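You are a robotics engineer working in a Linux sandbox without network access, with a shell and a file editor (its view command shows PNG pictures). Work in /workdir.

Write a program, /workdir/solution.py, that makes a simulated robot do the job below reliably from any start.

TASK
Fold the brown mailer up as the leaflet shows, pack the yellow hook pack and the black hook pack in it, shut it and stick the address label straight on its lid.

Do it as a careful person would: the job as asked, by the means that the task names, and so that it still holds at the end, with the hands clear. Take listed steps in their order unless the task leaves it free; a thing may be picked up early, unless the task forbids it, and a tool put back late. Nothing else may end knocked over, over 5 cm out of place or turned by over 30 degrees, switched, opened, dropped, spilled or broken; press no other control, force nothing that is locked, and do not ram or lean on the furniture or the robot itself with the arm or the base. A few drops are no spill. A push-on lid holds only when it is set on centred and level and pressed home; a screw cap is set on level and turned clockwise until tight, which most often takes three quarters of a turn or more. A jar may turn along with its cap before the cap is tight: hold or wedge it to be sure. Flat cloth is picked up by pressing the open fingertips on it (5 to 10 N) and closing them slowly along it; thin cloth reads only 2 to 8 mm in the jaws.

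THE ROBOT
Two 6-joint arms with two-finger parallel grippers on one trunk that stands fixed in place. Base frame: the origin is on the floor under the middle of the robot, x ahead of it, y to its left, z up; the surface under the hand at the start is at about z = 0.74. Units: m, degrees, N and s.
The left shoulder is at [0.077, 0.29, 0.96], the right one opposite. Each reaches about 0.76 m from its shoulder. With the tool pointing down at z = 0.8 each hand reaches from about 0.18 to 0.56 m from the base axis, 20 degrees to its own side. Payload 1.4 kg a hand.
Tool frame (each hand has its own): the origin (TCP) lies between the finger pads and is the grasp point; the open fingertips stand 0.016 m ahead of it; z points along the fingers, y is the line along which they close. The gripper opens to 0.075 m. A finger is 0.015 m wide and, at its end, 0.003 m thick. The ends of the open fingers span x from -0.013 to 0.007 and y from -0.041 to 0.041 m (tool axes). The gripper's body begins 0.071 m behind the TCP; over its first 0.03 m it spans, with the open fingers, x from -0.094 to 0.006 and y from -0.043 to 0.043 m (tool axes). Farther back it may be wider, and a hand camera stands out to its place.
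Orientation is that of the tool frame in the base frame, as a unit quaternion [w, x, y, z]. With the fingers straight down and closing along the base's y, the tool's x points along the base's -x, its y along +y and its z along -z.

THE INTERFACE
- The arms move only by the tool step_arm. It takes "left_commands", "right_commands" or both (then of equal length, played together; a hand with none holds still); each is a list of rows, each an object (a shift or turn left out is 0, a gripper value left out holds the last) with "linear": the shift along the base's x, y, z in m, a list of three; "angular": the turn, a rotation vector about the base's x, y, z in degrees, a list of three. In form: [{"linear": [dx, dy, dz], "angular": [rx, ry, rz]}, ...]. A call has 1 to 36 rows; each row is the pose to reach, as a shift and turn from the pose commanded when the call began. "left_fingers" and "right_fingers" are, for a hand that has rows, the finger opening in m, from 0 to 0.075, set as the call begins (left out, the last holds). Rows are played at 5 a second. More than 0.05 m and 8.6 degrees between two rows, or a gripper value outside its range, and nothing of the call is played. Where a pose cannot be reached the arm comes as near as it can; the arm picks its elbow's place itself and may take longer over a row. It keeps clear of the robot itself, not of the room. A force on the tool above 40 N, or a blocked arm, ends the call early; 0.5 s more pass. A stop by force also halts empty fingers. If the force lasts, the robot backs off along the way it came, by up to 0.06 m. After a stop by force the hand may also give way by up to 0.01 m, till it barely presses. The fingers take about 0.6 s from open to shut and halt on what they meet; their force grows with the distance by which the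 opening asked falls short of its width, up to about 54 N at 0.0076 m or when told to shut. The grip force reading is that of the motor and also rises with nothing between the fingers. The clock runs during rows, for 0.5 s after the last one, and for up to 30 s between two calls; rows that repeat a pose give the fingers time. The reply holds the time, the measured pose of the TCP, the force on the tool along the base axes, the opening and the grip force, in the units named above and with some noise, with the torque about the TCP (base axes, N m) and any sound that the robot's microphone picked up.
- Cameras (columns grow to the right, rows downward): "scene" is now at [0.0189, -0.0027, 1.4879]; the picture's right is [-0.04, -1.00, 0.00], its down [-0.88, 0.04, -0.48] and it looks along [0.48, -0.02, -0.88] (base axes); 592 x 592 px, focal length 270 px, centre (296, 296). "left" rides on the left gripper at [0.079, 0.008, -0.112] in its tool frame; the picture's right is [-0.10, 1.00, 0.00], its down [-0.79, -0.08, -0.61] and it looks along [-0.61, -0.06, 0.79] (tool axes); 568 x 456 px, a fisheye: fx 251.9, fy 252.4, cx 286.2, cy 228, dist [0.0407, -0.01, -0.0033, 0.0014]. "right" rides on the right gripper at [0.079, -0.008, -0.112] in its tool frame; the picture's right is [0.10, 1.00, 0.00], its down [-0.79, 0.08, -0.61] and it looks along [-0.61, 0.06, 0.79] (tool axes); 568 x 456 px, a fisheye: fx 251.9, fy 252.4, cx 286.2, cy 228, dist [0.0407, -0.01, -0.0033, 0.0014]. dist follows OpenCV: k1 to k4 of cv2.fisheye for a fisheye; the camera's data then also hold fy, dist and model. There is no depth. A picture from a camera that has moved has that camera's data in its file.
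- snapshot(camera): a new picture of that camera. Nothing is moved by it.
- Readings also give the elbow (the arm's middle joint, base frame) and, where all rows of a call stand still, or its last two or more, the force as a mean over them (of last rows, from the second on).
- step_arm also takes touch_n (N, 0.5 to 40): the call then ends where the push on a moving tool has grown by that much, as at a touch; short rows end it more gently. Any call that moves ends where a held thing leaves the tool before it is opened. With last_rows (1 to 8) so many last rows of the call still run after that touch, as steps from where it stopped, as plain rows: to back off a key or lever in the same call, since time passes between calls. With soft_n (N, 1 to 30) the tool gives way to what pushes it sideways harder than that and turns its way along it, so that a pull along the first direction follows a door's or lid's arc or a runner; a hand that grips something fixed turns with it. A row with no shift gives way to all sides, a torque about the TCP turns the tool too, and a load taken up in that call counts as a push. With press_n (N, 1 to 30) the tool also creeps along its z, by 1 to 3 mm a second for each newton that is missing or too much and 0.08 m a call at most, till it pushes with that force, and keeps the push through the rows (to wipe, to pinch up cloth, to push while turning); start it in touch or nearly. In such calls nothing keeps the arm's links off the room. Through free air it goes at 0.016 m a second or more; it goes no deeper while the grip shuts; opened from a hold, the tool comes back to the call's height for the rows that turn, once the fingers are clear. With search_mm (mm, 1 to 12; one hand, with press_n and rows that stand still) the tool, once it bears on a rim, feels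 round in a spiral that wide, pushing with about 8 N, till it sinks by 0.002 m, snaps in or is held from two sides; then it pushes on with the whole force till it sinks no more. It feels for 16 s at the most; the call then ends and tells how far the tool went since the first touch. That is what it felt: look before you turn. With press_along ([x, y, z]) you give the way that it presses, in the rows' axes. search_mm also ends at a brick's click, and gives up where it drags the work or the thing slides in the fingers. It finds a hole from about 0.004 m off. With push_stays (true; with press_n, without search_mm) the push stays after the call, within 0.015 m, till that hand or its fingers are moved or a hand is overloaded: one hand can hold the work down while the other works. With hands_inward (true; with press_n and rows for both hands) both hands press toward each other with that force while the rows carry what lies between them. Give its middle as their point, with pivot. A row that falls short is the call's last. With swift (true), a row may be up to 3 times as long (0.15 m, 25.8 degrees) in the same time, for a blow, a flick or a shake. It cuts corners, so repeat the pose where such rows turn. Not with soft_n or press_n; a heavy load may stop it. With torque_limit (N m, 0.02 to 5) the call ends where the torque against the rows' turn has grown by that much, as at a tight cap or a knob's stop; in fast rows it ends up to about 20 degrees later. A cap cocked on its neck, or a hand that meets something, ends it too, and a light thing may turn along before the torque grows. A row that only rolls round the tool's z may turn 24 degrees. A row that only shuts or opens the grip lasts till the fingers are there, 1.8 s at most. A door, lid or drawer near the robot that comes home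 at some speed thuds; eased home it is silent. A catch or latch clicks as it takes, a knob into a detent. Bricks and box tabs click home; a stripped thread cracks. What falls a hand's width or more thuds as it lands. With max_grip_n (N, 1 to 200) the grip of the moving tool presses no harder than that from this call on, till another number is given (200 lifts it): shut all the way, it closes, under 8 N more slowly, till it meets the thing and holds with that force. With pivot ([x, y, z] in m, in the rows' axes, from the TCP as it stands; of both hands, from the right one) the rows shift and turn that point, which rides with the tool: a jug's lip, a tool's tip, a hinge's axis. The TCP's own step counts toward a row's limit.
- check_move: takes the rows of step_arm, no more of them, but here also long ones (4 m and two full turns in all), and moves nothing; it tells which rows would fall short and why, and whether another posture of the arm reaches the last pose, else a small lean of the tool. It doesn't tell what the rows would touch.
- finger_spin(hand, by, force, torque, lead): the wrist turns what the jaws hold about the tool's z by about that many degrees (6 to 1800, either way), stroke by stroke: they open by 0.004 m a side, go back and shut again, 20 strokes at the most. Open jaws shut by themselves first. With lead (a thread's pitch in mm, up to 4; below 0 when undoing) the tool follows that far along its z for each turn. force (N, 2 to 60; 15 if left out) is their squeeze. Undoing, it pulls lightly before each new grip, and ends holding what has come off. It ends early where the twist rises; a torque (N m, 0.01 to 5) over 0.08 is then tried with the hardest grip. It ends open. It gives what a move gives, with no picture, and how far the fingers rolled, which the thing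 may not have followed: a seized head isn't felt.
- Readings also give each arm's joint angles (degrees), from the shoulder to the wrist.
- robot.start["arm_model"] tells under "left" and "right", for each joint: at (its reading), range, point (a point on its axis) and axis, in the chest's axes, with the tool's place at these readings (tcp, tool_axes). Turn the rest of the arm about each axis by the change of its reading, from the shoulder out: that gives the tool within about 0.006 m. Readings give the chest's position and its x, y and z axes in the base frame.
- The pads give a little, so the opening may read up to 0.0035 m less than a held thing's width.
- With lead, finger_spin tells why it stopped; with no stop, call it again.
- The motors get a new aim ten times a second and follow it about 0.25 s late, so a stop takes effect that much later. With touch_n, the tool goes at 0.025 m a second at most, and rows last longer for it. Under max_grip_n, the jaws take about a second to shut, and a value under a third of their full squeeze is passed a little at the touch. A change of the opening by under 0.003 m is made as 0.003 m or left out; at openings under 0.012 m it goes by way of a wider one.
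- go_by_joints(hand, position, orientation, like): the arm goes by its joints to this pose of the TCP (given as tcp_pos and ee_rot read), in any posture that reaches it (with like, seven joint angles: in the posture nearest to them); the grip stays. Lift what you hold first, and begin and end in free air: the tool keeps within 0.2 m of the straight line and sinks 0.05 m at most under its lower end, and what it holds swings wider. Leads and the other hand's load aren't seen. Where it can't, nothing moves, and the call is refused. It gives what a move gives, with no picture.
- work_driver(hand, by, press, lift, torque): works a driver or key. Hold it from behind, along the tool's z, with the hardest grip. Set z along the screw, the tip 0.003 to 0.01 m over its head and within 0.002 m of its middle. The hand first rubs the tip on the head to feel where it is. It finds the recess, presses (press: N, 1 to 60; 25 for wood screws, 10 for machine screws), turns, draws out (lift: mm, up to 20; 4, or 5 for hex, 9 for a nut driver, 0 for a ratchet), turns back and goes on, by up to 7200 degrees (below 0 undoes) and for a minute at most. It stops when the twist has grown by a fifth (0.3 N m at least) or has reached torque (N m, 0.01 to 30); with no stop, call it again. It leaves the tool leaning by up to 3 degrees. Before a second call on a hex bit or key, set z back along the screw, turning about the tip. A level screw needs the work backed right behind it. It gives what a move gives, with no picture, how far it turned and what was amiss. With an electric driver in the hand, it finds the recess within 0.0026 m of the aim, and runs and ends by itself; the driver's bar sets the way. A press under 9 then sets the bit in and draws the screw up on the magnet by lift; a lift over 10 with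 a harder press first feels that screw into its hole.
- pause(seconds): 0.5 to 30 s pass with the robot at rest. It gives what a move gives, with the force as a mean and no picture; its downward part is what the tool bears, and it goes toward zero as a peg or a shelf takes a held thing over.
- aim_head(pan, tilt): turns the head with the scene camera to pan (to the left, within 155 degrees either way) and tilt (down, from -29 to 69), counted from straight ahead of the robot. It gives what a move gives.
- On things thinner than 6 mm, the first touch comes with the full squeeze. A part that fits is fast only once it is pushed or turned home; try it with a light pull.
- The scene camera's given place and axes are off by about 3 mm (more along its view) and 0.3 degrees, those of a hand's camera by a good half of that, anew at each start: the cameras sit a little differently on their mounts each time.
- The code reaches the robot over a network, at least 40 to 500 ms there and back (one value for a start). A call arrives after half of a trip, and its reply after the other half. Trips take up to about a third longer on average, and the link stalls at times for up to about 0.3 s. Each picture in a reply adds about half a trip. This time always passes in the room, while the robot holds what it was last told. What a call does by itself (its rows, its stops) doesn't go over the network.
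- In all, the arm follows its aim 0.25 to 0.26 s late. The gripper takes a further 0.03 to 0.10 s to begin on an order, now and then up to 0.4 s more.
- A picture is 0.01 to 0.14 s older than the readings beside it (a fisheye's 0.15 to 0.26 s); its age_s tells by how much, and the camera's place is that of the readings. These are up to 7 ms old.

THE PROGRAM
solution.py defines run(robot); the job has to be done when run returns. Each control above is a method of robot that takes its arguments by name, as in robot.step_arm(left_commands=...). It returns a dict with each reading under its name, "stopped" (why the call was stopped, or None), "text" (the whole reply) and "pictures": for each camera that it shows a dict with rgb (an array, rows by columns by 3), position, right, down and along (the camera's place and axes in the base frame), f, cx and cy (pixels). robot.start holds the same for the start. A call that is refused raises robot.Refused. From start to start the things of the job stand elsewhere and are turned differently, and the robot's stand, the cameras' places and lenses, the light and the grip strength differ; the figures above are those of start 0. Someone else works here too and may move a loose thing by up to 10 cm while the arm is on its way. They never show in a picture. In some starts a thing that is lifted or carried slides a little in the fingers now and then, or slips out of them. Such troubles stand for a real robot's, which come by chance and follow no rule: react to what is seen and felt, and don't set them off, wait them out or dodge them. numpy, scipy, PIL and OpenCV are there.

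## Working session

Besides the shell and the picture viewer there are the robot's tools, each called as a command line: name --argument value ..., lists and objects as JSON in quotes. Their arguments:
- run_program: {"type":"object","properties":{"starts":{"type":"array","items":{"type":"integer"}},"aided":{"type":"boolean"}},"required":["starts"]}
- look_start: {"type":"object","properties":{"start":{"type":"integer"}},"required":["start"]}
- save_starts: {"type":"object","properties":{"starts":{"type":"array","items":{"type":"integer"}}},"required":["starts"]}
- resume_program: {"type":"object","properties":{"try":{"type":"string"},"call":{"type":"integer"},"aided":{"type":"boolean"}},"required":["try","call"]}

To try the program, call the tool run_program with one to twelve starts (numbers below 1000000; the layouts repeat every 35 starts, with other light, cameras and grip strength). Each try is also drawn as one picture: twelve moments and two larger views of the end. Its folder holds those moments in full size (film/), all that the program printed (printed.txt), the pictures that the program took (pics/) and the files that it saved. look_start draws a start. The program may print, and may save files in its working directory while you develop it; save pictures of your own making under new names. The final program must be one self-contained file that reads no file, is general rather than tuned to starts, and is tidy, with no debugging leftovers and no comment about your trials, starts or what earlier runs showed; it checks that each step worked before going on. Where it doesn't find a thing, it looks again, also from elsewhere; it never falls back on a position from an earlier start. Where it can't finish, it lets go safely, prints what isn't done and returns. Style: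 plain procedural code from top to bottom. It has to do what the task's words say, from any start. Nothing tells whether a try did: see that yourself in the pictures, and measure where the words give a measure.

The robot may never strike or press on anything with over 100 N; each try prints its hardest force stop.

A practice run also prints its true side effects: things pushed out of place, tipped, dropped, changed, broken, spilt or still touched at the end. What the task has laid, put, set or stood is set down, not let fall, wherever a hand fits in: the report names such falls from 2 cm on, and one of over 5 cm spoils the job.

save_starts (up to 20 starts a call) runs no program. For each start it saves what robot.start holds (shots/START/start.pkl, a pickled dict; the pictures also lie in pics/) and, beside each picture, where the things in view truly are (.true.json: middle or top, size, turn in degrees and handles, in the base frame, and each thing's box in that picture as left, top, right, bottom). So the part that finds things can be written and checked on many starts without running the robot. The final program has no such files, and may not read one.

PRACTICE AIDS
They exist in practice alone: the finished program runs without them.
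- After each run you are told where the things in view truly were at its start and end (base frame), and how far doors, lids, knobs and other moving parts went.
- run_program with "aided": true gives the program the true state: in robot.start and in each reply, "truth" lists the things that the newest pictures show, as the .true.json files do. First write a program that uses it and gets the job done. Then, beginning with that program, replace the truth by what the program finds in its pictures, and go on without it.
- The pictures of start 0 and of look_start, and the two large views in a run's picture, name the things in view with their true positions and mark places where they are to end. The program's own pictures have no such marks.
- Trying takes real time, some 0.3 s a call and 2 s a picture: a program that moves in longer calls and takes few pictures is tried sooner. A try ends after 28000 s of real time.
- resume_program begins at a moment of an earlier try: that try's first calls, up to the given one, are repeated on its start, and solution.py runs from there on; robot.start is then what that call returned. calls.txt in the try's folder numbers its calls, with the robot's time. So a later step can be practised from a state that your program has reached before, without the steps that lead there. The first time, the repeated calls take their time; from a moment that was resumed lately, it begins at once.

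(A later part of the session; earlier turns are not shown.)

```bash
cd /workdir; for f in dev/dry.py dev/col.py dev/show.py dev/lib.py dev/tab.py dev/x_cal.py; do echo "#### $f"; cat $f; done; python3 dev/tab.py
```

```text
#### dev/dry.py
# dry run of solution.py on an ideal robot: reach, wrist distance, hand-hand and hand-table clearance
import runpy,sys,numpy as np,io,contextlib,os
from scipy.spatial import cKDTree
from scipy.spatial.transform import Rotation
G=runpy.run_path('/workdir/solution.py'); G=G['run'].__globals__; S=G['S']
C={'__name__':'x'}; exec(open('/workdir/dev/col.py').read().replace('step=0.003','step=0.006'),C)
import functools,pickle
FR,X=pickle.load(open('/workdir/dev/spheres.pkl','rb'))
parts=functools.lru_cache(None)(lambda h,w:np.vstack(list(C['parts'](h,w).values())))
class Any(dict):
    def __missing__(s,k): return 90.
class R:
    Refused=Exception; start={}; n=0
    def step_arm(s,**k):
        rep=dict(S['reply']); rep.update(stopped=None,text='',truth=[]); rows={}
        for h in('left','right'):
            if h+'_fingers' in k: rep[h+'_gripper_width']=k[h+'_fingers']
            Cm=S['command'][h]
            rows[h]=[G['pose'](G['turn'](r['angular'])@Cm[:3,:3],Cm[:3,3]+r['linear']) for r in k.get(h+'_commands',[])]
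            if rows[h]:
                q=G['motor_joints'](h,S['aim'][h])[0]; T=G['arm_frames'](h,q)[4]
                rep[h+'_tcp_pos']=T[:3,3]; rep[h+'_ee_rot']=np.roll(Rotation.from_matrix(T[:3,:3]).as_quat(),1)
        n=max(map(len,rows.values())); worst=[999]*4; mar={}; plate=99; ymax=0
        for i in sorted(set(list(range(0,n,2))+[n-1])):
            fr={};P={}
            for h in rows:
                q,m=G['joints_for'](h,rows[h][i] if rows[h] else S['command'][h]); fr[h]=G['arm_frames'](h,q)
                if m<mar.get(h,(99,))[0]: mar[h]=(round(m),np.round(q))
                P[h]=G['apply'](G['true_pose'](h,q),parts(h,round(float(rep[h+'_gripper_width']),2)))
                plate=min(plate,1000*np.maximum(P[h][:,0]-0.162,P[h][:,2]-0.856).min())
            Q={h:np.array([G['apply'](fr[h][k],c[:3]/1000)*1000 for k,c in zip(FR,X)]) for h in fr}
            ymax=max(ymax,(Q['left'][:,1]+X[:,3]).max())
            d=[(np.linalg.norm(Q['left'][:,None]-Q['right'][None],axis=-1)-X[:,3,None]-X[None,:,3]).min(),999]
            d+=[cKDTree(P['left']).query(P['right'],distance_upper_bound=.05)[0].min()*1000]
            worst[:3]=np.minimum(worst[:3],d)
        if all(rows.values()) or 1:
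            A={h:G['apply'](S['aim'][h],parts(h,round(float(rep[h+'_gripper_width']),2))) for h in rows}; ga=cKDTree(A['left']).query(A['right'],distance_upper_bound=.05)[0].min()*1000
        bad=[f'door {ymax:.0f}']*int(ymax>408)+[f'plate {plate:.0f}']*int(plate<3)+[f'aims {ga:.0f}']*int(ga<15)+[f'{h} margin {m}' for h,m in mar.items() if m[0]<2]+[f'arms {worst[0]:.0f}']*int(worst[0]<15)+[f'hands {worst[2]:.0f}']*int(worst[2]<12 and not any(np.any(S['push'][h][:2]) for h in rows))
        if bad:
            import traceback
            st=[f for f in traceback.extract_stack() if f.filename.endswith('solution.py') and f.name not in('play','move','g')]
            msg='>'.join(f'{f.name}:{f.lineno}' for f in st)+f' {st[-1].line[:40]} -> '+'; '.join(bad)
            key=tuple(f.lineno for f in st)
            if key!=getattr(s,'ln',0): sys.stderr.write(msg+'\n')
            s.ln=key
        return rep
    def pause(s,**k): return dict(S['reply'])
PART=functools.lru_cache(None)(lambda h,w:C['parts'](h,w))
def gaps(h,T,w,ang):
    import cv2
    out=[]; T=G['inv'](S['box'])@T; tip=G['apply'](T,S['pt'])
    for part,P in PART(h,round(float(w),3)).items():
        P=G['apply'](T,P); P=P[np.linalg.norm(P-tip,axis=1)>0.012]
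        out.append((P[:,2].min()*1000,part,'table'))
        for n,(par,cr,ol) in G['PANELS'].items():
            Q=G['apply'](G['inv'](G['placing'](n,ang)),P); Q=Q[abs(Q[:,2]-0.0015)<0.012]
            Q=Q[np.all((Q[:,:2]>ol[:,:2].min(0)-.012)&(Q[:,:2]<ol[:,:2].max(0)+.012),1)]
            if len(Q):
                c=(ol[:,:2]*1000).astype(np.float32); e=np.array([max(0,-cv2.pointPolygonTest(c,(float(q[0]*1000),float(q[1]*1000)),True)) for q in Q])
                out.append((np.hypot(e,(Q[:,2]-0.0015)*1000).min()-1.5,part,n))
    return sorted(out)
def check(h,T,ang={},w=None,tag=''):
    g=gaps(h,T,S['reply'][h+'_gripper_width'] if w is None else w,{**S['angles'],**ang})
    if 'hold' in S and S['hold'][0]!=h:
        pt=S['pt']; S['pt']=G['TIP']; g+=[(a,'HOLD '+b,c) for a,b,c in gaps(S['hold'][0],S['hold'][1],0,{**S['angles'],**ang}) if c not in('table','floor','front') and not c.endswith('outer')]; S['pt']=pt
    bad=[f'{b}/{c} {a:.0f}' for a,b,c in sorted(g) if a<(5 if c not in ang else 4 if b[0]!='f' else -9)]
    key=[x.rsplit(' ',1)[0] for x in bad]; same=key==getattr(check,'k',None); check.k=key
    if bad and not same: sys.stderr.write(f'  gap {tag}{ {k:round(v) for k,v in ang.items()} }: '+', '.join(bad[:4])+'\n')
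G['check']=check
G['look']=lambda c:None; G['truth']=lambda:Any(box=None); G['checkpoint']=lambda n:None; G['DRY']=True
os.chdir('/tmp')
with contextlib.redirect_stdout(io.StringIO()): G['run'](R())
print('dry ok')
#### dev/col.py
exec(open('/workdir/dev/lib.py').read())
import re
from scipy.spatial import cKDTree
def hull_pts(P,step=0.003):
    from scipy.spatial import ConvexHull
    P=np.array(P,float)/1000; H=ConvexHull(P); out=[]
    for s in H.simplices:
        a,b,c=P[s]; n=int(max(np.linalg.norm(b-a),np.linalg.norm(c-a),np.linalg.norm(c-b))/step)+1
        for i in range(n+1):
            for j in range(n+1-i): out.append(a+(b-a)*i/n+(c-a)*j/n)
    out=np.array(out); _,k=np.unique(np.round(out/step*1.5),axis=0,return_index=True); return out[k]
FING=hull_pts([(7,0,16),(-4,0,16),(7,3,16),(-4,3,16),(7,8,-10),(-45,0,-17),(-45,5,-17),(-90,0,-40),(-90,5,-40),(7,25,-52),(7,0,-71),(7,25,-71),(-90,0,-71),(-90,10,-71)])
BODY=hull_pts([(x,y,z) for x in(-94,6) for y in(-43,43) for z in(-71,-101)])
MOT=hull_pts([(-44+30*np.cos(a),30*np.sin(a),z) for a in np.arange(0,6.28,.5) for z in(-101,-190)])
def parts(h,w):
    CAM=hull_pts([(79+x,8*SIDE[h]+y,-112+z) for x in(-17,17) for y in(-17,17) for z in(-17,17)])
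    return {'f+':FING+[0,w/2,0],'f-':FING*[1,-1,1]-[0,w/2,0],'body':BODY,'mot':MOT,'cam':CAM}
if __name__=='__main__':
  d=pickle.load(open('runs/014_start0/col.pkl','rb'))
  res=[];free=[]
  for L,Lr,wl,wr,Ts,txt in d:
    m=re.search(r'\(row (\d+): the arm would meet the other',txt)
    pl={k:cKDTree(apply(Lr,v)) for k,v in parts('left',wl).items()}; pr=parts('right',wr)
    def dist(T):
        return min((t.query(apply(T,v))[0].min()*1000,a,b) for a,t in pl.items() for b,v in pr.items())
    if m:
        i=int(m.group(1))-3
        if i<1: continue
        res.append((round(dist(Ts[i-1])[0]),round(dist(Ts[i])[0]),*dist(Ts[i])[1:],wl,wr))
    elif 'every' in txt: free.append(round(dist(Ts[-1])[0]))
  for r in sorted(res,key=lambda r:(r[2],r[3],r[0])): print(*r,end=' | ')
  print(sorted(free))
#### dev/show.py
import sys,glob,cv2,numpy as np,os
# show.py run [cam] [from:to] ; montage of the run's pictures
run=sys.argv[1]; cam=sys.argv[2] if len(sys.argv)>2 else 'all'
fs=[f for f in sorted(glob.glob(f'/workdir/runs/{run}*/pics/*.png')) if not os.path.basename(f).startswith('000') and (cam=='all' or cam in os.path.basename(f) or (cam=='hand' and 'scene' not in f))]
if len(sys.argv)>3: fs=eval('fs['+sys.argv[3]+']') if ':' in sys.argv[3] else [fs[int(i)] for i in sys.argv[3].split(',')]
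ims=[]
for f in fs:
    im=cv2.imread(f)
    if 'scene' in f:
        c=[int(x) for x in os.environ.get('C','285,290,95').split(',')]
        im=cv2.resize(im[c[1]-c[2]:c[1]+c[2],c[0]-c[2]*5//4:c[0]+c[2]*5//4],(480,384),interpolation=cv2.INTER_CUBIC)
    else: im=im[::-1,::-1][60:444,44:524]
    im=(255*(im/255.)**0.75).astype(np.uint8).copy()
    cv2.putText(im,os.path.basename(f)[:-4],(5,18),0,0.6,(0,0,255),2); ims.append(im)
n=min(len(ims),3 if len(ims) in (3,5,6,9) else 4)
while len(ims)%n: ims.append(np.zeros_like(ims[0]))
M=np.vstack([np.hstack(ims[i:i+n]) for i in range(0,len(ims),n)])
if M.shape[1]>1500: M=cv2.resize(M,None,fx=1500/M.shape[1],fy=1500/M.shape[1],interpolation=cv2.INTER_AREA)
cv2.imwrite('/workdir/dev/m.png',M); print(len(fs))
#### dev/lib.py
import sys,glob,pickle,time
exec(''.join(open(f).read() for f in sorted(glob.glob('/workdir/src/[a-y]_*.py'))))
np.set_printoptions(precision=1, suppress=True, linewidth=200)
def prep(p):
    p['smooth']=p['rgb'].astype(np.float32); return p
def gridded(p,frame,xs,ys,gam=0.55):
    im=(255*(np.clip(plan_view(prep(p),frame,xs,ys),0,255)/255)**gam).astype(np.uint8).copy()
    for t in range(-300,300,10):
        for ax,a in ((0,xs),(1,ys)):
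            i=int(np.argmin(abs(a-t/1000)))
            if 0<i<len(a)-1:
                o=im.copy(); cv2.line(o,(0,i) if ax==0 else (i,0),(im.shape[1],i) if ax==0 else (i,im.shape[0]),(255,255,0) if t else (255,0,0),1); im=cv2.addWeighted(o,.35,im,.65,0)
                if t%20==0: cv2.putText(im,str(t),(0,i) if ax==0 else (i,12),0,0.4,(255,0,0),1)
    return im
#### dev/tab.py
import json,pickle
import numpy as np
for s in range(35):
    th={}
    packs=[]
    for c in ['scene','right','left']:
        d=json.load(open(f'shots/{s}/pics/000_{c}.true.json'))
        for t in d['things']:
            if t['name']=='hook pack':
                k=(tuple(t['centre']),t['yaw'],tuple(t['size']))
                if k not in packs: packs.append(k)
            else: th[t['name']]=t
    m=th.get('brown mailer');l=th.get('address label')
    others=[k for k in th if not k.startswith('brown mailer') and k!='address label']
    print(s,m['centre'][:3],m['size'],m['yaw'],'| L',l and (l['centre'],l['yaw'],l['size']),'| P',[(p[0][:2],p[1]) for p in packs],set(p[2] for p in packs),others, [k for k in th if 'lid' in k or 'flap' in k])
#### dev/x_cal.py
import pickle
def run(robot):
    st=robot.start
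    cmd={h:read_pose(st,h) for h in HANDS}
    def go(fing={},**t):
        n=1
        for h,T in t.items():
            n=max(n,int(np.ceil(np.linalg.norm(T[:3,3]-cmd[h][:3,3])/0.04)),int(np.ceil(np.linalg.norm(rotvec(T[:3,:3]@cmd[h][:3,:3].T))/8)))
        kw=dict(fing)
        for h,T in t.items():
            dp=T[:3,3]-cmd[h][:3,3]; dr=rotvec(T[:3,:3]@cmd[h][:3,:3].T)
            kw[h+'_commands']=[{'linear':list(dp*min(1,i/n)),'angular':list(dr*min(1,i/n))} for i in range(1,n+3)]
            cmd[h]=T
        r=robot.step_arm(**kw)
        if r['stopped'] or 'reach' in r['text']:
            print(r['text'])
            for h in t: cmd[h]=read_pose(r,h)
        return r
    park={h:pose(DOWN,(0.3,0.33*SIDE[h],1.0)) for h in HANDS}
    go(**park)
    data=[]
    data.append(robot.snapshot(camera='scene'))
    c=[t for t in st['truth'] if t['name']=='brown mailer'][0]['centre']
    rng=np.random.default_rng(1)
    for h in HANDS:
        k=0
        while k<22:
            R=rz(rng.uniform(-100,100))@ry(rng.uniform(-20,40))@rx(rng.uniform(-30,30))@DOWN
            p=vec(c[0]+rng.uniform(-0.08,0.15),c[1]+rng.uniform(-0.12,0.12),rng.uniform(0.79,0.88))
            T=pose(R,p)
            if min(joints_for(h,between(cmd[h],T,f))[1] for f in np.linspace(0.1,1,10))<4: continue
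            if min(apply(between(cmd[h],T,f),[0.1,0,-0.11])[2] for f in np.linspace(0.1,1,10))<0.8: continue
            go(**{h:T}); r=robot.snapshot(camera=h); r['cmd']=T; r['hand']=h; data.append(r); k+=1
        go(**{h:between(cmd[h],park[h],0.5)}); go(**{h:park[h]})
    pickle.dump(data,open('cal.pkl','wb'))
0 [0.391, 0.018, 0.741] [0.176, 0.113, 0.003] -100.0 | L ([0.5, -0.372, 0.815], -109.0, [0.06, 0.085, 0.0]) | P [((0.32, 0.259), -74.0), ((0.467, 0.33), 12.0)] {(0.072, 0.048, 0.018)} [] []
1 [0.445, 0.027, 0.741] [0.176, 0.113, 0.003] -107.0 | L ([0.652, -0.274, 0.815], -115.0, [0.06, 0.085, 0.0]) | P [((0.612, 0.18), -153.0), ((0.561, 0.351), -29.0)] {(0.072, 0.048, 0.018)} [] []
2 [0.365, 0.083, 0.741] [0.176, 0.113, 0.003] -81.0 | L ([0.52, -0.214, 0.815], -106.0, [0.06, 0.085, 0.0]) | P [((0.601, 0.335), 17.0), ((0.483, 0.345), -138.0)] {(0.072, 0.048, 0.018)} [] []
3 [0.372, 0.139, 0.741] [0.176, 0.113, 0.003] -87.0 | L ([0.433, -0.264, 0.815], -69.0, [0.06, 0.085, 0.0]) | P [((0.673, 0.357), -72.0), ((0.563, 0.449), 26.0)] {(0.072, 0.048, 0.018)} [] []
4 [0.382, 0.228, 0.741] [0.176, 0.113, 0.003] -59.0 | L ([0.713, 0.163, 0.815], -23.0, [0.06, 0.085, 0.0]) | P [((0.224, 0.516), -63.0), ((0.327, 0.571), 138.0)] {(0.072, 0.048, 0.018)} [] []
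5 [0.356, 0.132, 0.741] [0.176, 0.113, 0.003] -109.0 | L ([0.47, -0.232, 0.815], -75.0, [0.06, 0.085, 0.0]) | P [((0.597, 0.316), -113.0), ((0.588, 0.46), 126.0)] {(0.072, 0.048, 0.018)} [] []
6 [0.371, 0.12, 0.741] [0.176, 0.113, 0.003] -87.0 | L ([0.449, -0.262, 0.815], -112.0, [0.06, 0.085, 0.0]) | P [((0.458, 0.401), 123.0), ((0.565, 0.474), -147.0)] {(0.072, 0.048, 0.018)} [] []
7 [0.339, 0.011, 0.741] [0.176, 0.113, 0.003] -110.0 | L ([0.555, -0.267, 0.815], -111.0, [0.06, 0.085, 0.0]) | P [((0.362, 0.328), -90.0), ((0.536, 0.249), -139.0)] {(0.072, 0.048, 0.018)} [] []
8 [0.413, 0.07, 0.741] [0.176, 0.113, 0.003] -105.0 | L ([0.528, -0.227, 0.815], -123.0, [0.06, 0.085, 0.0]) | P [((0.641, 0.34), 74.0), ((0.439, 0.402), -108.0)] {(0.072, 0.048, 0.018)} [] ['brown mailer left lid wing']
9 [0.455, -0.007, 0.741] [0.176, 0.113, 0.003] -69.0 | L ([0.483, -0.344, 0.815], -80.0, [0.06, 0.085, 0.0]) | P [((0.431, 0.382), -49.0), ((0.652, 0.26), -69.0)] {(0.072, 0.048, 0.018)} [] []
10 [0.387, -0.006, 0.741] [0.176, 0.113, 0.003] -98.0 | L ([0.479, -0.384, 0.815], -68.0, [0.06, 0.085, 0.0]) | P [((0.483, 0.263), -147.0), ((0.627, 0.205), 174.0)] {(0.072, 0.048, 0.018)} [] []
11 [0.4, 0.099, 0.741] [0.176, 0.113, 0.003] -111.0 | L ([0.568, -0.244, 0.815], -72.0, [0.06, 0.085, 0.0]) | P [((0.636, 0.42), -126.0), ((0.602, 0.313), 17.0)] {(0.072, 0.048, 0.018)} ['door lever'] []
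12 [0.339, 0.091, 0.741] [0.176, 0.113, 0.003] -107.0 | L ([0.459, -0.292, 0.815], -115.0, [0.06, 0.085, 0.0]) | P [((0.424, 0.48), -37.0), ((0.628, 0.285), 89.0)] {(0.072, 0.048, 0.018)} [] []
13 [0.393, 0.082, 0.741] [0.176, 0.113, 0.003] -71.0 | L ([0.488, -0.229, 0.815], -96.0, [0.06, 0.085, 0.0]) | P [((0.425, 0.384), 31.0), ((0.548, 0.405), 73.0)] {(0.072, 0.048, 0.018)} ['door lever', 'label feeder'] ['brown mailer left lid wing', 'brown mailer lid']
14 [0.334, 0.061, 0.741] [0.176, 0.113, 0.003] -82.0 | L ([0.42, -0.266, 0.815], -68.0, [0.06, 0.085, 0.0]) | P [((0.456, 0.395), -156.0), ((0.573, 0.374), 42.0)] {(0.072, 0.048, 0.018)} [] []
15 [0.276, 0.243, 0.741] [0.176, 0.113, 0.003] -47.0 | L ([0.644, 0.094, 0.815], -24.0, [0.06, 0.085, 0.0]) | P [((0.327, 0.56), -3.0), ((0.146, 0.635), -13.0)] {(0.072, 0.048, 0.018)} [] ['brown mailer left lid wing', 'brown mailer lid']
16 [0.349, 0.091, 0.741] [0.176, 0.113, 0.003] -104.0 | L ([0.53, -0.203, 0.815], -120.0, [0.06, 0.085, 0.0]) | P [((0.459, 0.537), -46.0), ((0.418, 0.435), -163.0)] {(0.072, 0.048, 0.018)} [] []
17 [0.419, 0.225, 0.741] [0.176, 0.113, 0.003] -116.0 | L ([0.451, -0.24, 0.815], -80.0, [0.06, 0.085, 0.0]) | P [((0.633, 0.481), -162.0), ((0.624, 0.381), -148.0)] {(0.072, 0.048, 0.018)} [] ['brown mailer right lid wing']
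18 [0.351, -0.008, 0.741] [0.176, 0.113, 0.003] -89.0 | L ([0.568, -0.334, 0.815], -93.0, [0.06, 0.085, 0.0]) | P [((0.413, 0.27), -13.0), ((0.496, 0.403), 151.0)] {(0.072, 0.048, 0.018)} [] ['brown mailer left lid wing']
19 [0.53, 0.067, 0.741] [0.176, 0.113, 0.003] 42.0 | L ([0.5, -0.232, 0.815], -91.0, [0.06, 0.085, 0.0]) | P [((0.52, 0.397), -172.0), ((0.66, 0.462), 56.0)] {(0.072, 0.048, 0.018)} ['door lever'] ['brown mailer tuck flap', 'brown mailer lid', 'brown mailer left lid wing', 'brown mailer right lid wing']
20 [0.418, 0.057, 0.741] [0.176, 0.113, 0.003] -72.0 | L ([0.532, -0.386, 0.815], -98.0, [0.06, 0.085, 0.0]) | P [((0.698, 0.345), 32.0), ((0.557, 0.371), -17.0)] {(0.072, 0.048, 0.018)} [] ['brown mailer left lid wing']
21 [0.356, -0.037, 0.741] [0.176, 0.113, 0.003] -67.0 | L ([0.483, -0.331, 0.815], -60.0, [0.06, 0.085, 0.0]) | P [((0.572, 0.334), -75.0), ((0.373, 0.225), 40.0)] {(0.072, 0.048, 0.018)} [] ['brown mailer left lid wing']
22 [0.334, 0.077, 0.741] [0.176, 0.113, 0.003] -96.0 | L ([0.493, -0.192, 0.815], -65.0, [0.06, 0.085, 0.0]) | P [((0.489, 0.459), 159.0), ((0.664, 0.387), -30.0)] {(0.072, 0.048, 0.018)} [] []
23 [0.352, 0.132, 0.741] [0.176, 0.113, 0.003] -105.0 | L ([0.526, -0.177, 0.815], -56.0, [0.06, 0.085, 0.0]) | P [((0.538, 0.402), -176.0), ((0.531, 0.29), -11.0)] {(0.072, 0.048, 0.018)} [] []
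24 [0.443, 0.115, 0.741] [0.176, 0.113, 0.003] -96.0 | L ([0.526, -0.129, 0.815], -125.0, [0.06, 0.085, 0.0]) | P [((0.363, 0.473), 132.0), ((0.577, 0.348), -6.0)] {(0.072, 0.048, 0.018)} [] []
25 [0.361, -0.016, 0.741] [0.176, 0.113, 0.003] -125.0 | L ([0.462, -0.335, 0.815], -85.0, [0.06, 0.085, 0.0]) | P [((0.488, 0.393), -124.0), ((0.572, 0.28), -7.0)] {(0.072, 0.048, 0.018)} [] ['brown mailer right lid wing', 'brown mailer lid']
26 [0.315, 0.178, 0.741] [0.176, 0.113, 0.003] -107.0 | L ([0.538, -0.2, 0.815], -118.0, [0.06, 0.085, 0.0]) | P [((0.556, 0.42), 167.0), ((0.528, 0.318), -173.0)] {(0.072, 0.048, 0.018)} [] ['brown mailer right lid wing']
27 [0.408, 0.392, 0.741] [0.176, 0.113, 0.003] -106.0 | L ([0.719, 0.129, 0.815], -11.0, [0.06, 0.085, 0.0]) | P [((0.184, 0.468), 26.0), ((0.119, 0.631), -55.0)] {(0.072, 0.048, 0.018)} [] []
28 [0.325, 0.025, 0.741] [0.176, 0.113, 0.003] -84.0 | L ([0.423, -0.358, 0.815], -94.0, [0.06, 0.085, 0.0]) | P [((0.329, 0.347), 163.0), ((0.5, 0.25), 18.0)] {(0.072, 0.048, 0.018)} [] ['brown mailer left lid wing']
29 [0.306, 0.116, 0.741] [0.176, 0.113, 0.003] -110.0 | L ([0.484, -0.265, 0.815], -88.0, [0.06, 0.085, 0.0]) | P [((0.556, 0.311), 33.0), ((0.516, 0.41), -118.0)] {(0.072, 0.048, 0.018)} [] ['brown mailer right lid wing']
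30 [0.448, 0.0, 0.741] [0.176, 0.113, 0.003] -82.0 | L ([0.657, -0.324, 0.815], -108.0, [0.06, 0.085, 0.0]) | P [((0.547, 0.375), 49.0), ((0.572, 0.248), 103.0)] {(0.072, 0.048, 0.018)} [] []
31 [0.286, 0.006, 0.741] [0.176, 0.113, 0.003] -82.0 | L ([0.501, -0.338, 0.815], -86.0, [0.06, 0.085, 0.0]) | P [((0.355, 0.332), 17.0), ((0.572, 0.168), 81.0)] {(0.072, 0.048, 0.018)} [] ['brown mailer left lid wing']
32 [0.297, 0.084, 0.741] [0.176, 0.113, 0.003] -82.0 | L ([0.448, -0.272, 0.815], -123.0, [0.06, 0.085, 0.0]) | P [((0.408, 0.446), -120.0), ((0.569, 0.3), -19.0)] {(0.072, 0.048, 0.018)} [] []
33 [0.314, 0.05, 0.741] [0.176, 0.113, 0.003] -96.0 | L ([0.334, -0.346, 0.815], -56.0, [0.06, 0.085, 0.0]) | P [((0.34, 0.413), -6.0), ((0.549, 0.283), -3.0)] {(0.072, 0.048, 0.018)} [] ['brown mailer right lid wing']
34 [0.422, 0.076, 0.741] [0.176, 0.113, 0.003] -115.0 | L ([0.527, -0.223, 0.815], -129.0, [0.06, 0.085, 0.0]) | P [((0.342, 0.418), -77.0), ((0.638, 0.291), 46.0)] {(0.072, 0.048, 0.018)} [] []
```

```bash
cd /workdir; ls runs | tr '\n' ' '; ls runs/040_start0 runs/040_start0/pics; python3 - <<'E'
import cv2,glob,numpy as np
ims=[]
for r in ('008','036','040','045','051','053','054','056','057','058'):
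    fs=[f for f in sorted(glob.glob(f'runs/{r}_start0/pics/*scene.png'))]
    if fs:
        im=cv2.imread(fs[-1]); im=cv2.resize(im[180:380,165:405],(360,300),interpolation=cv2.INTER_CUBIC); cv2.putText(im,r,(5,18),0,0.6,(0,0,255),2); ims.append(im)
while len(ims)%4: ims.append(np.zeros_like(ims[0]))
cv2.imwrite('dev/m.png',np.vstack([np.hstack(ims[i:i+4]) for i in range(0,len(ims),4)]))
E
```

```text
002_start1 004_start0 005_start0 006_start0 006_start7 007_start0 008_start0 009_start0 010_start0 011_start0 012_start0 013_start0 014_start0 015_start0 016_start0 017_start0 018_start0 019_start0 020_start0 021_start0 022_start0 023_start0 024_start0 025_start0 026_start0 027_start0 028_start0 029_start0 030_start0 031_start0 032_start0 033_start0 034_start0 035_start0 036_start0 037_start0 038_start0 039_start0 040_start0 041_start0 042_start0 043_start0 044_start0 045_start0 046_start0 047_start0 048_start0 049_start0 050_start0 051_start0 052_start0 053_start0 054_start0 055_start0 056_start0 057_start0 058_start0 059_start0 060_start0 061_start0 runs/040_start0:
calls.txt
ck_b.pkl
film
film.png
pics
printed.txt
solution.py

runs/040_start0/pics:
089_right.json
089_right.png
113_left.json
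113_left.png
121_scene.json
121_scene.png
125_scene.json
125_scene.png
```

View /workdir/dev/m.png

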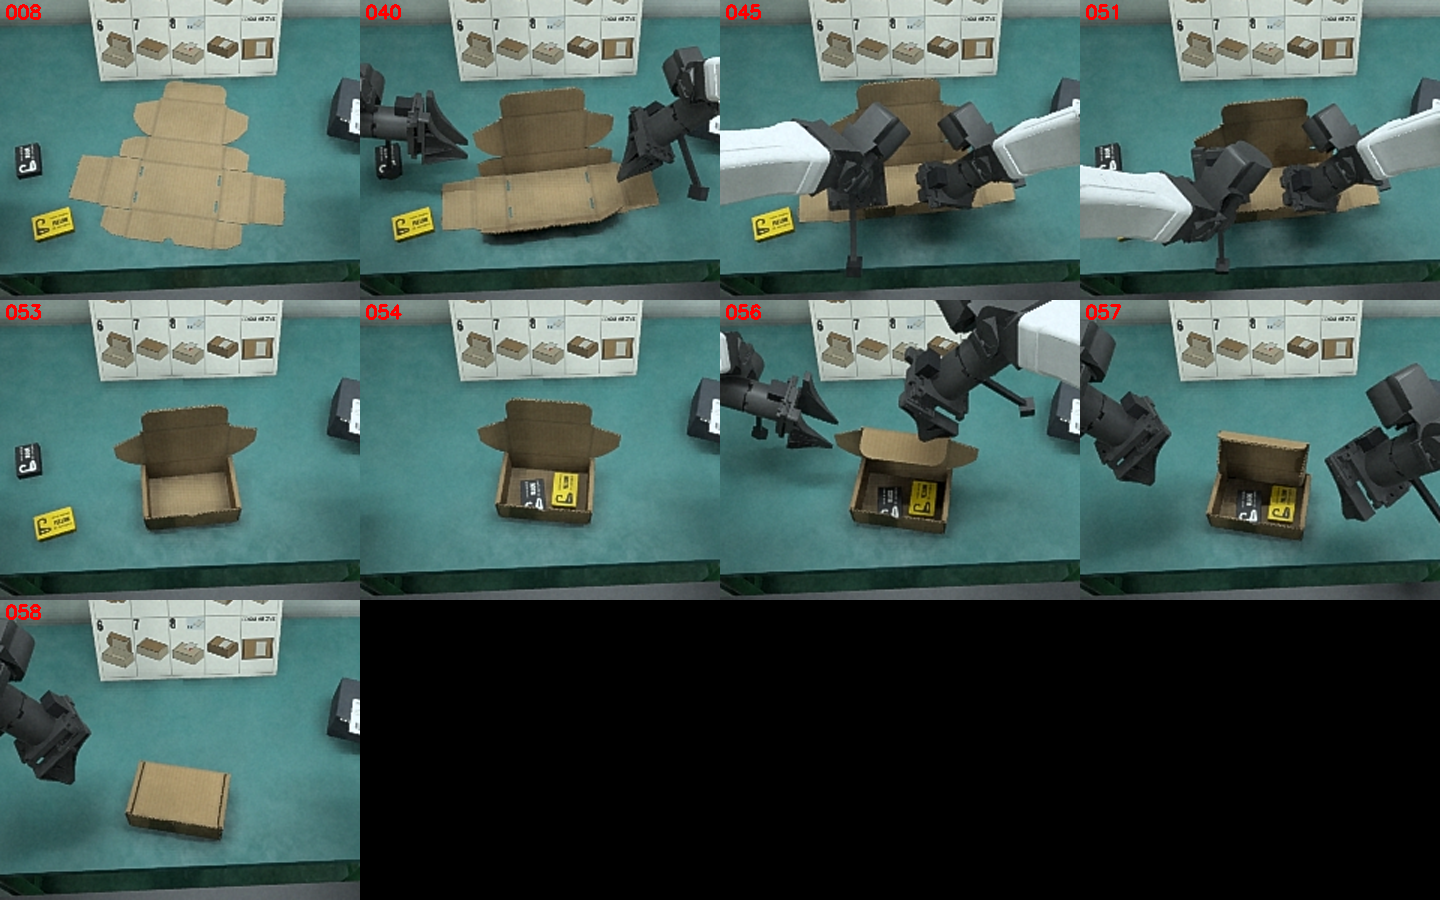

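View /workdir/start0/pics/000_scene.png

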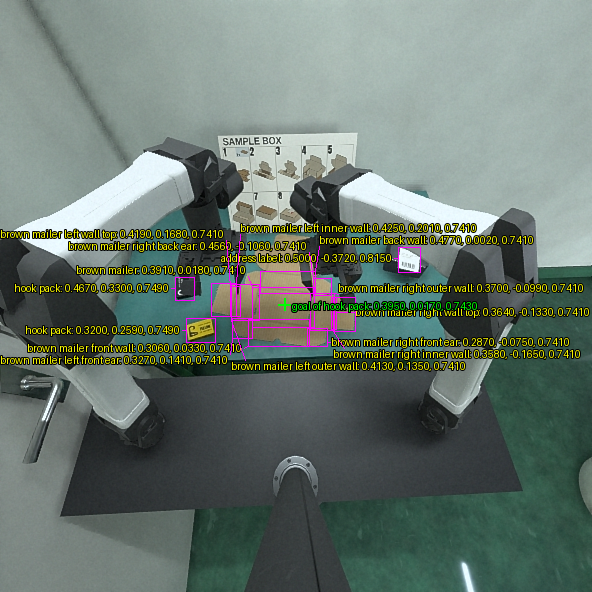

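```bash
cd /workdir; for f in dev/x12.py dev/x13.py; do echo "#### $f"; cat $f; done; tail -n 30 runs/045_start0/solution.py | cut -c1-220; tail -3 runs/061_start0/calls.txt; for r in 036 040 045 051 052 053 054 056 057 058 061; do echo $r $(stat -c %y runs/${r}_start0/solution.py | cut -c12-19) $(stat -c %y runs/${r}_start0/printed.txt| cut -c12-19) $(tail -1 runs/${r}_start0/calls.txt | cut -c1-60); done
```

```text
#### dev/x12.py
def run(robot):
    dev_begin(robot); robot=S['robot']
    hand,holder='left','right'; s=SIDE[hand]
    _,G,force=S['hold']
    A=dict(S['angles'])
    def P(a,t,i,r,u,b=0.004):
        return apply(placing(hand+' inner',{**A,hand+' outer':a,hand+' top':t,hand+' inner':i}),(u,s*(0.1561+r),0.0015-b))
    def N(a,t,i): return along_box(rx(s*(a+t+i))[:,2])
    under=lambda v:slanted(hand,(-0.03,s*v,0.007),35,35,0)
    hop(hand,raised(under(0.235),0.01),width=0)
    E=S['box']@pose(p=(0,-s*0.088,0)); up=E@pose(rx(s*11))@inv(E)@G
    move({holder:[(G,(0,0,-2)),up]},speed=0.08,rest=1); tell('tilted')
    move({hand:[under(0.235),under(0.19)]},speed=0.1)
    move({holder:[G,(G,(0,0,-force))]},speed=0.08); tell('down')
    st=lambda a,t,i,r,u,f,*att,finger=0:(slanted(hand,P(a,t,i,r,u),*att,finger=finger),f*N(a,t,i))
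    work(hand,[st(15,2,2,0.038,-0.028,0.2,42,35,0),st(35,8,6,0.038,-0.025,0.4,55,30,0),st(50,11,9,0.04,-0.02,0.5,62,25,0)],speed=0.08); where(hand); tell(50)
    w=0.06
    work(hand,[st(60,14,11,0.04,-0.015,0.6,62,25,0,finger=-w/2),st(75,18,14,0.04,-0.015,0.6,62,25,0,finger=-w/2),st(90,22,18,0.04,-0.015,0.8,60,25,0,finger=-w/2)],speed=0.08,fingers={hand:w}); where(hand); tell(90)
    work(hand,[st(90,35,30,0.04,-0.015,1,45,25,0,finger=-w/2),st(90,48,42,0.04,-0.015,1.2,34,25,0,finger=-w/2)],speed=0.06,rest=1); where(hand); tell('flat')
    w=0.046
    work(hand,[st(90,65,60,0.035,0.0,1.5,21,35,0,finger=-w/2)],speed=0.05,fingers={hand:w},rest=1); where(hand); tell(125)
    w=0.028
    work(hand,[st(90,76,76,0.038,0.015,0.5,6,46,0,finger=-w/2)],speed=0.05,fingers={hand:w},rest=1); where(hand); tell(158)
    S['pt']=TIP
    T=lambda z,v=0.085:slanted(hand,(0.026,s*v,z),0,52,0)
    work(hand,[T(0.021,0.078)],speed=0.05,rest=1); where(hand); tell('at'); look(hand)
    work(hand,[T(0.021)],speed=0.05,fingers={hand:0},rest=6,max_grip_n=30); where(hand); tell('pinch')
    work(hand,[T(0.021)],fingers={hand:0},rest=4,max_grip_n=6); where(hand); tell('light')
    for z,f in ((0.014,5),(0.010,10),(0.008,14)):
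        work(hand,[(T(z),(0,0,-f))],speed=0.02,rest=2); where(hand); tell(f'down {f}')
    look(hand)
    work(hand,[S['aim'][hand]],fingers={hand:0.035},rest=3,max_grip_n=200); tell('open')
    work(hand,[backed(S['aim'][hand],0.03),raised(backed(S['aim'][hand],0.03),0.06)]); sync('rel'); look(hand); look('scene')
    checkpoint('d')
#### dev/x13.py
def run(robot):
    dev_begin(robot); robot=S['robot']; S['angles'].update({'back':88,'left outer':90,'left top':90,'left inner':90})
    release(); sync(); go({'right':slanted('right',(-0.02,-0.13,0.11),45,15,45)})
    hold_front_wall('left'); where('left',TIP); sync('held')
    fold_back_ear('right'); sync('back ear',rbe=85)
    fold_front_ear('right'); sync('front ear',rfe=85)
    print(roll_side('right')); sync('rolled',ro=90,rt=90,ri=90)
    release(); park('left','right'); look('scene'); sync('parked')
    checkpoint('e')
    bend(hand,n,way,rest=4); where(hand); tell(152)
    work(hand,[slanted(hand,on_arc(n,110,0.045,al,0.005),45,0,90),slanted(hand,(-0.01,s*0.1,0.09),45,10,90)]); sync('rel',lfe=88,B=72)
    w=0.05
    go({hand:backed(fork(58,0.078,-15,0,10,w),0.075)},{hand:w}); work(hand,[fork(58,0.078,-15,0,10,w)])
    work(hand,[fork(95,0.078,-15,0,25,w)],rest=3); tell('fwd'); work(hand,[fork(72,0.078,-15,0,10,w)]); work(hand,[backed(S['aim'][hand],0.08)]); look('scene'); sync('repushed',B=82)
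    checkpoint('c')
    _,G,force=S['hold']
    A=dict(S['angles'])
    def P(a,t,i,r,u,b=0.004):
        return apply(placing(hand+' inner',{**A,hand+' outer':a,hand+' top':t,hand+' inner':i}),(u,s*(0.1561+r),0.0015-b))
    def N(a,t,i): return along_box(rx(s*(a+t+i))[:,2])
    under=lambda v:slanted(hand,(-0.03,s*v,0.007),50,35,-20)
    hop(hand,raised(under(0.235),0.01),width=0)
    E=S['box']@pose(p=(0,-s*0.088,0)); up=E@pose(rx(s*11))@inv(E)@G
    move({holder:[(G,(0,0,-2)),up]},speed=0.08,rest=1); tell('tilted')
    move({hand:[under(0.235),under(0.19)]},speed=0.1)
    move({holder:[G,(G,(0,0,-force))]},speed=0.08); tell('down')
    st=lambda a,t,i,r,u,f,*att,finger=0:(slanted(hand,P(a,t,i,r,u),*att,finger=finger),f*N(a,t,i))
    work(hand,[st(15,2,2,0.038,-0.028,0.2,55,35,-20),st(35,8,6,0.038,-0.025,0.4,60,30,-10),st(50,11,9,0.04,-0.02,0.5,62,25,0)],speed=0.08); where(hand); tell(50)
    w=0.06
    work(hand,[st(60,14,11,0.04,-0.015,0.6,62,25,0,finger=-w/2),st(75,18,14,0.04,-0.015,0.6,62,25,0,finger=-w/2),st(90,22,18,0.04,-0.015,0.8,60,25,0,finger=-w/2)],speed=0.08,fingers={hand:w}); where(hand); tell(90)
    work(hand,[st(90,35,30,0.04,-0.015,1,45,25,0,finger=-w/2),st(90,48,42,0.04,-0.015,1.2,34,25,0,finger=-w/2)],speed=0.06,rest=1); where(hand); tell('flat'); look(hand)
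    w=0.046
    work(hand,[st(90,65,60,0.035,-0.015,1.5,21,25,0,finger=-w/2)],speed=0.05,fingers={hand:w},rest=1); where(hand); tell(125); look(hand)
    w=0.026
    work(hand,[st(90,80,78,0.035,-0.015,0.5,6,25,0,finger=-w/2)],speed=0.05,fingers={hand:w},rest=1); where(hand); tell(158); look(hand)
    work(hand,[slanted(hand,(-0.015,s*0.085,0.025),0,25,0)],speed=0.05,fingers={hand:0},rest=4); where(hand); tell('pinch'); look(hand)
    grip({hand:0.04},3); tell('open')
    work(hand,[backed(S['aim'][hand],0.08)]); sync('rel'); look(hand); look('scene')
    checkpoint('d')
298 609.7 s step_arm
299 611.2 s step_arm
300 611.5 s snapshot
036 10:04:38 10:06:39 67 142.5 s snapshot
040 11:37:03 11:38:58 98 206.5 s snapshot
045 14:27:31 14:29:41 134 275.9 s snapshot
051 14:45:55 14:47:10 137 283.5 s snapshot
052 14:59:23 15:02:39 174 360.2 s snapshot
053 15:04:12 15:06:42 187 382.6 s snapshot
054 15:10:16 15:11:18 208 428.1 s snapshot
056 15:16:20 15:16:52 220 454.6 s snapshot
057 15:18:56 15:20:59 246 516.7 s snapshot
058 15:21:48 15:23:49 262 554.3 s snapshot
061 15:28:54 15:30:10 300 611.5 s snapshot
```

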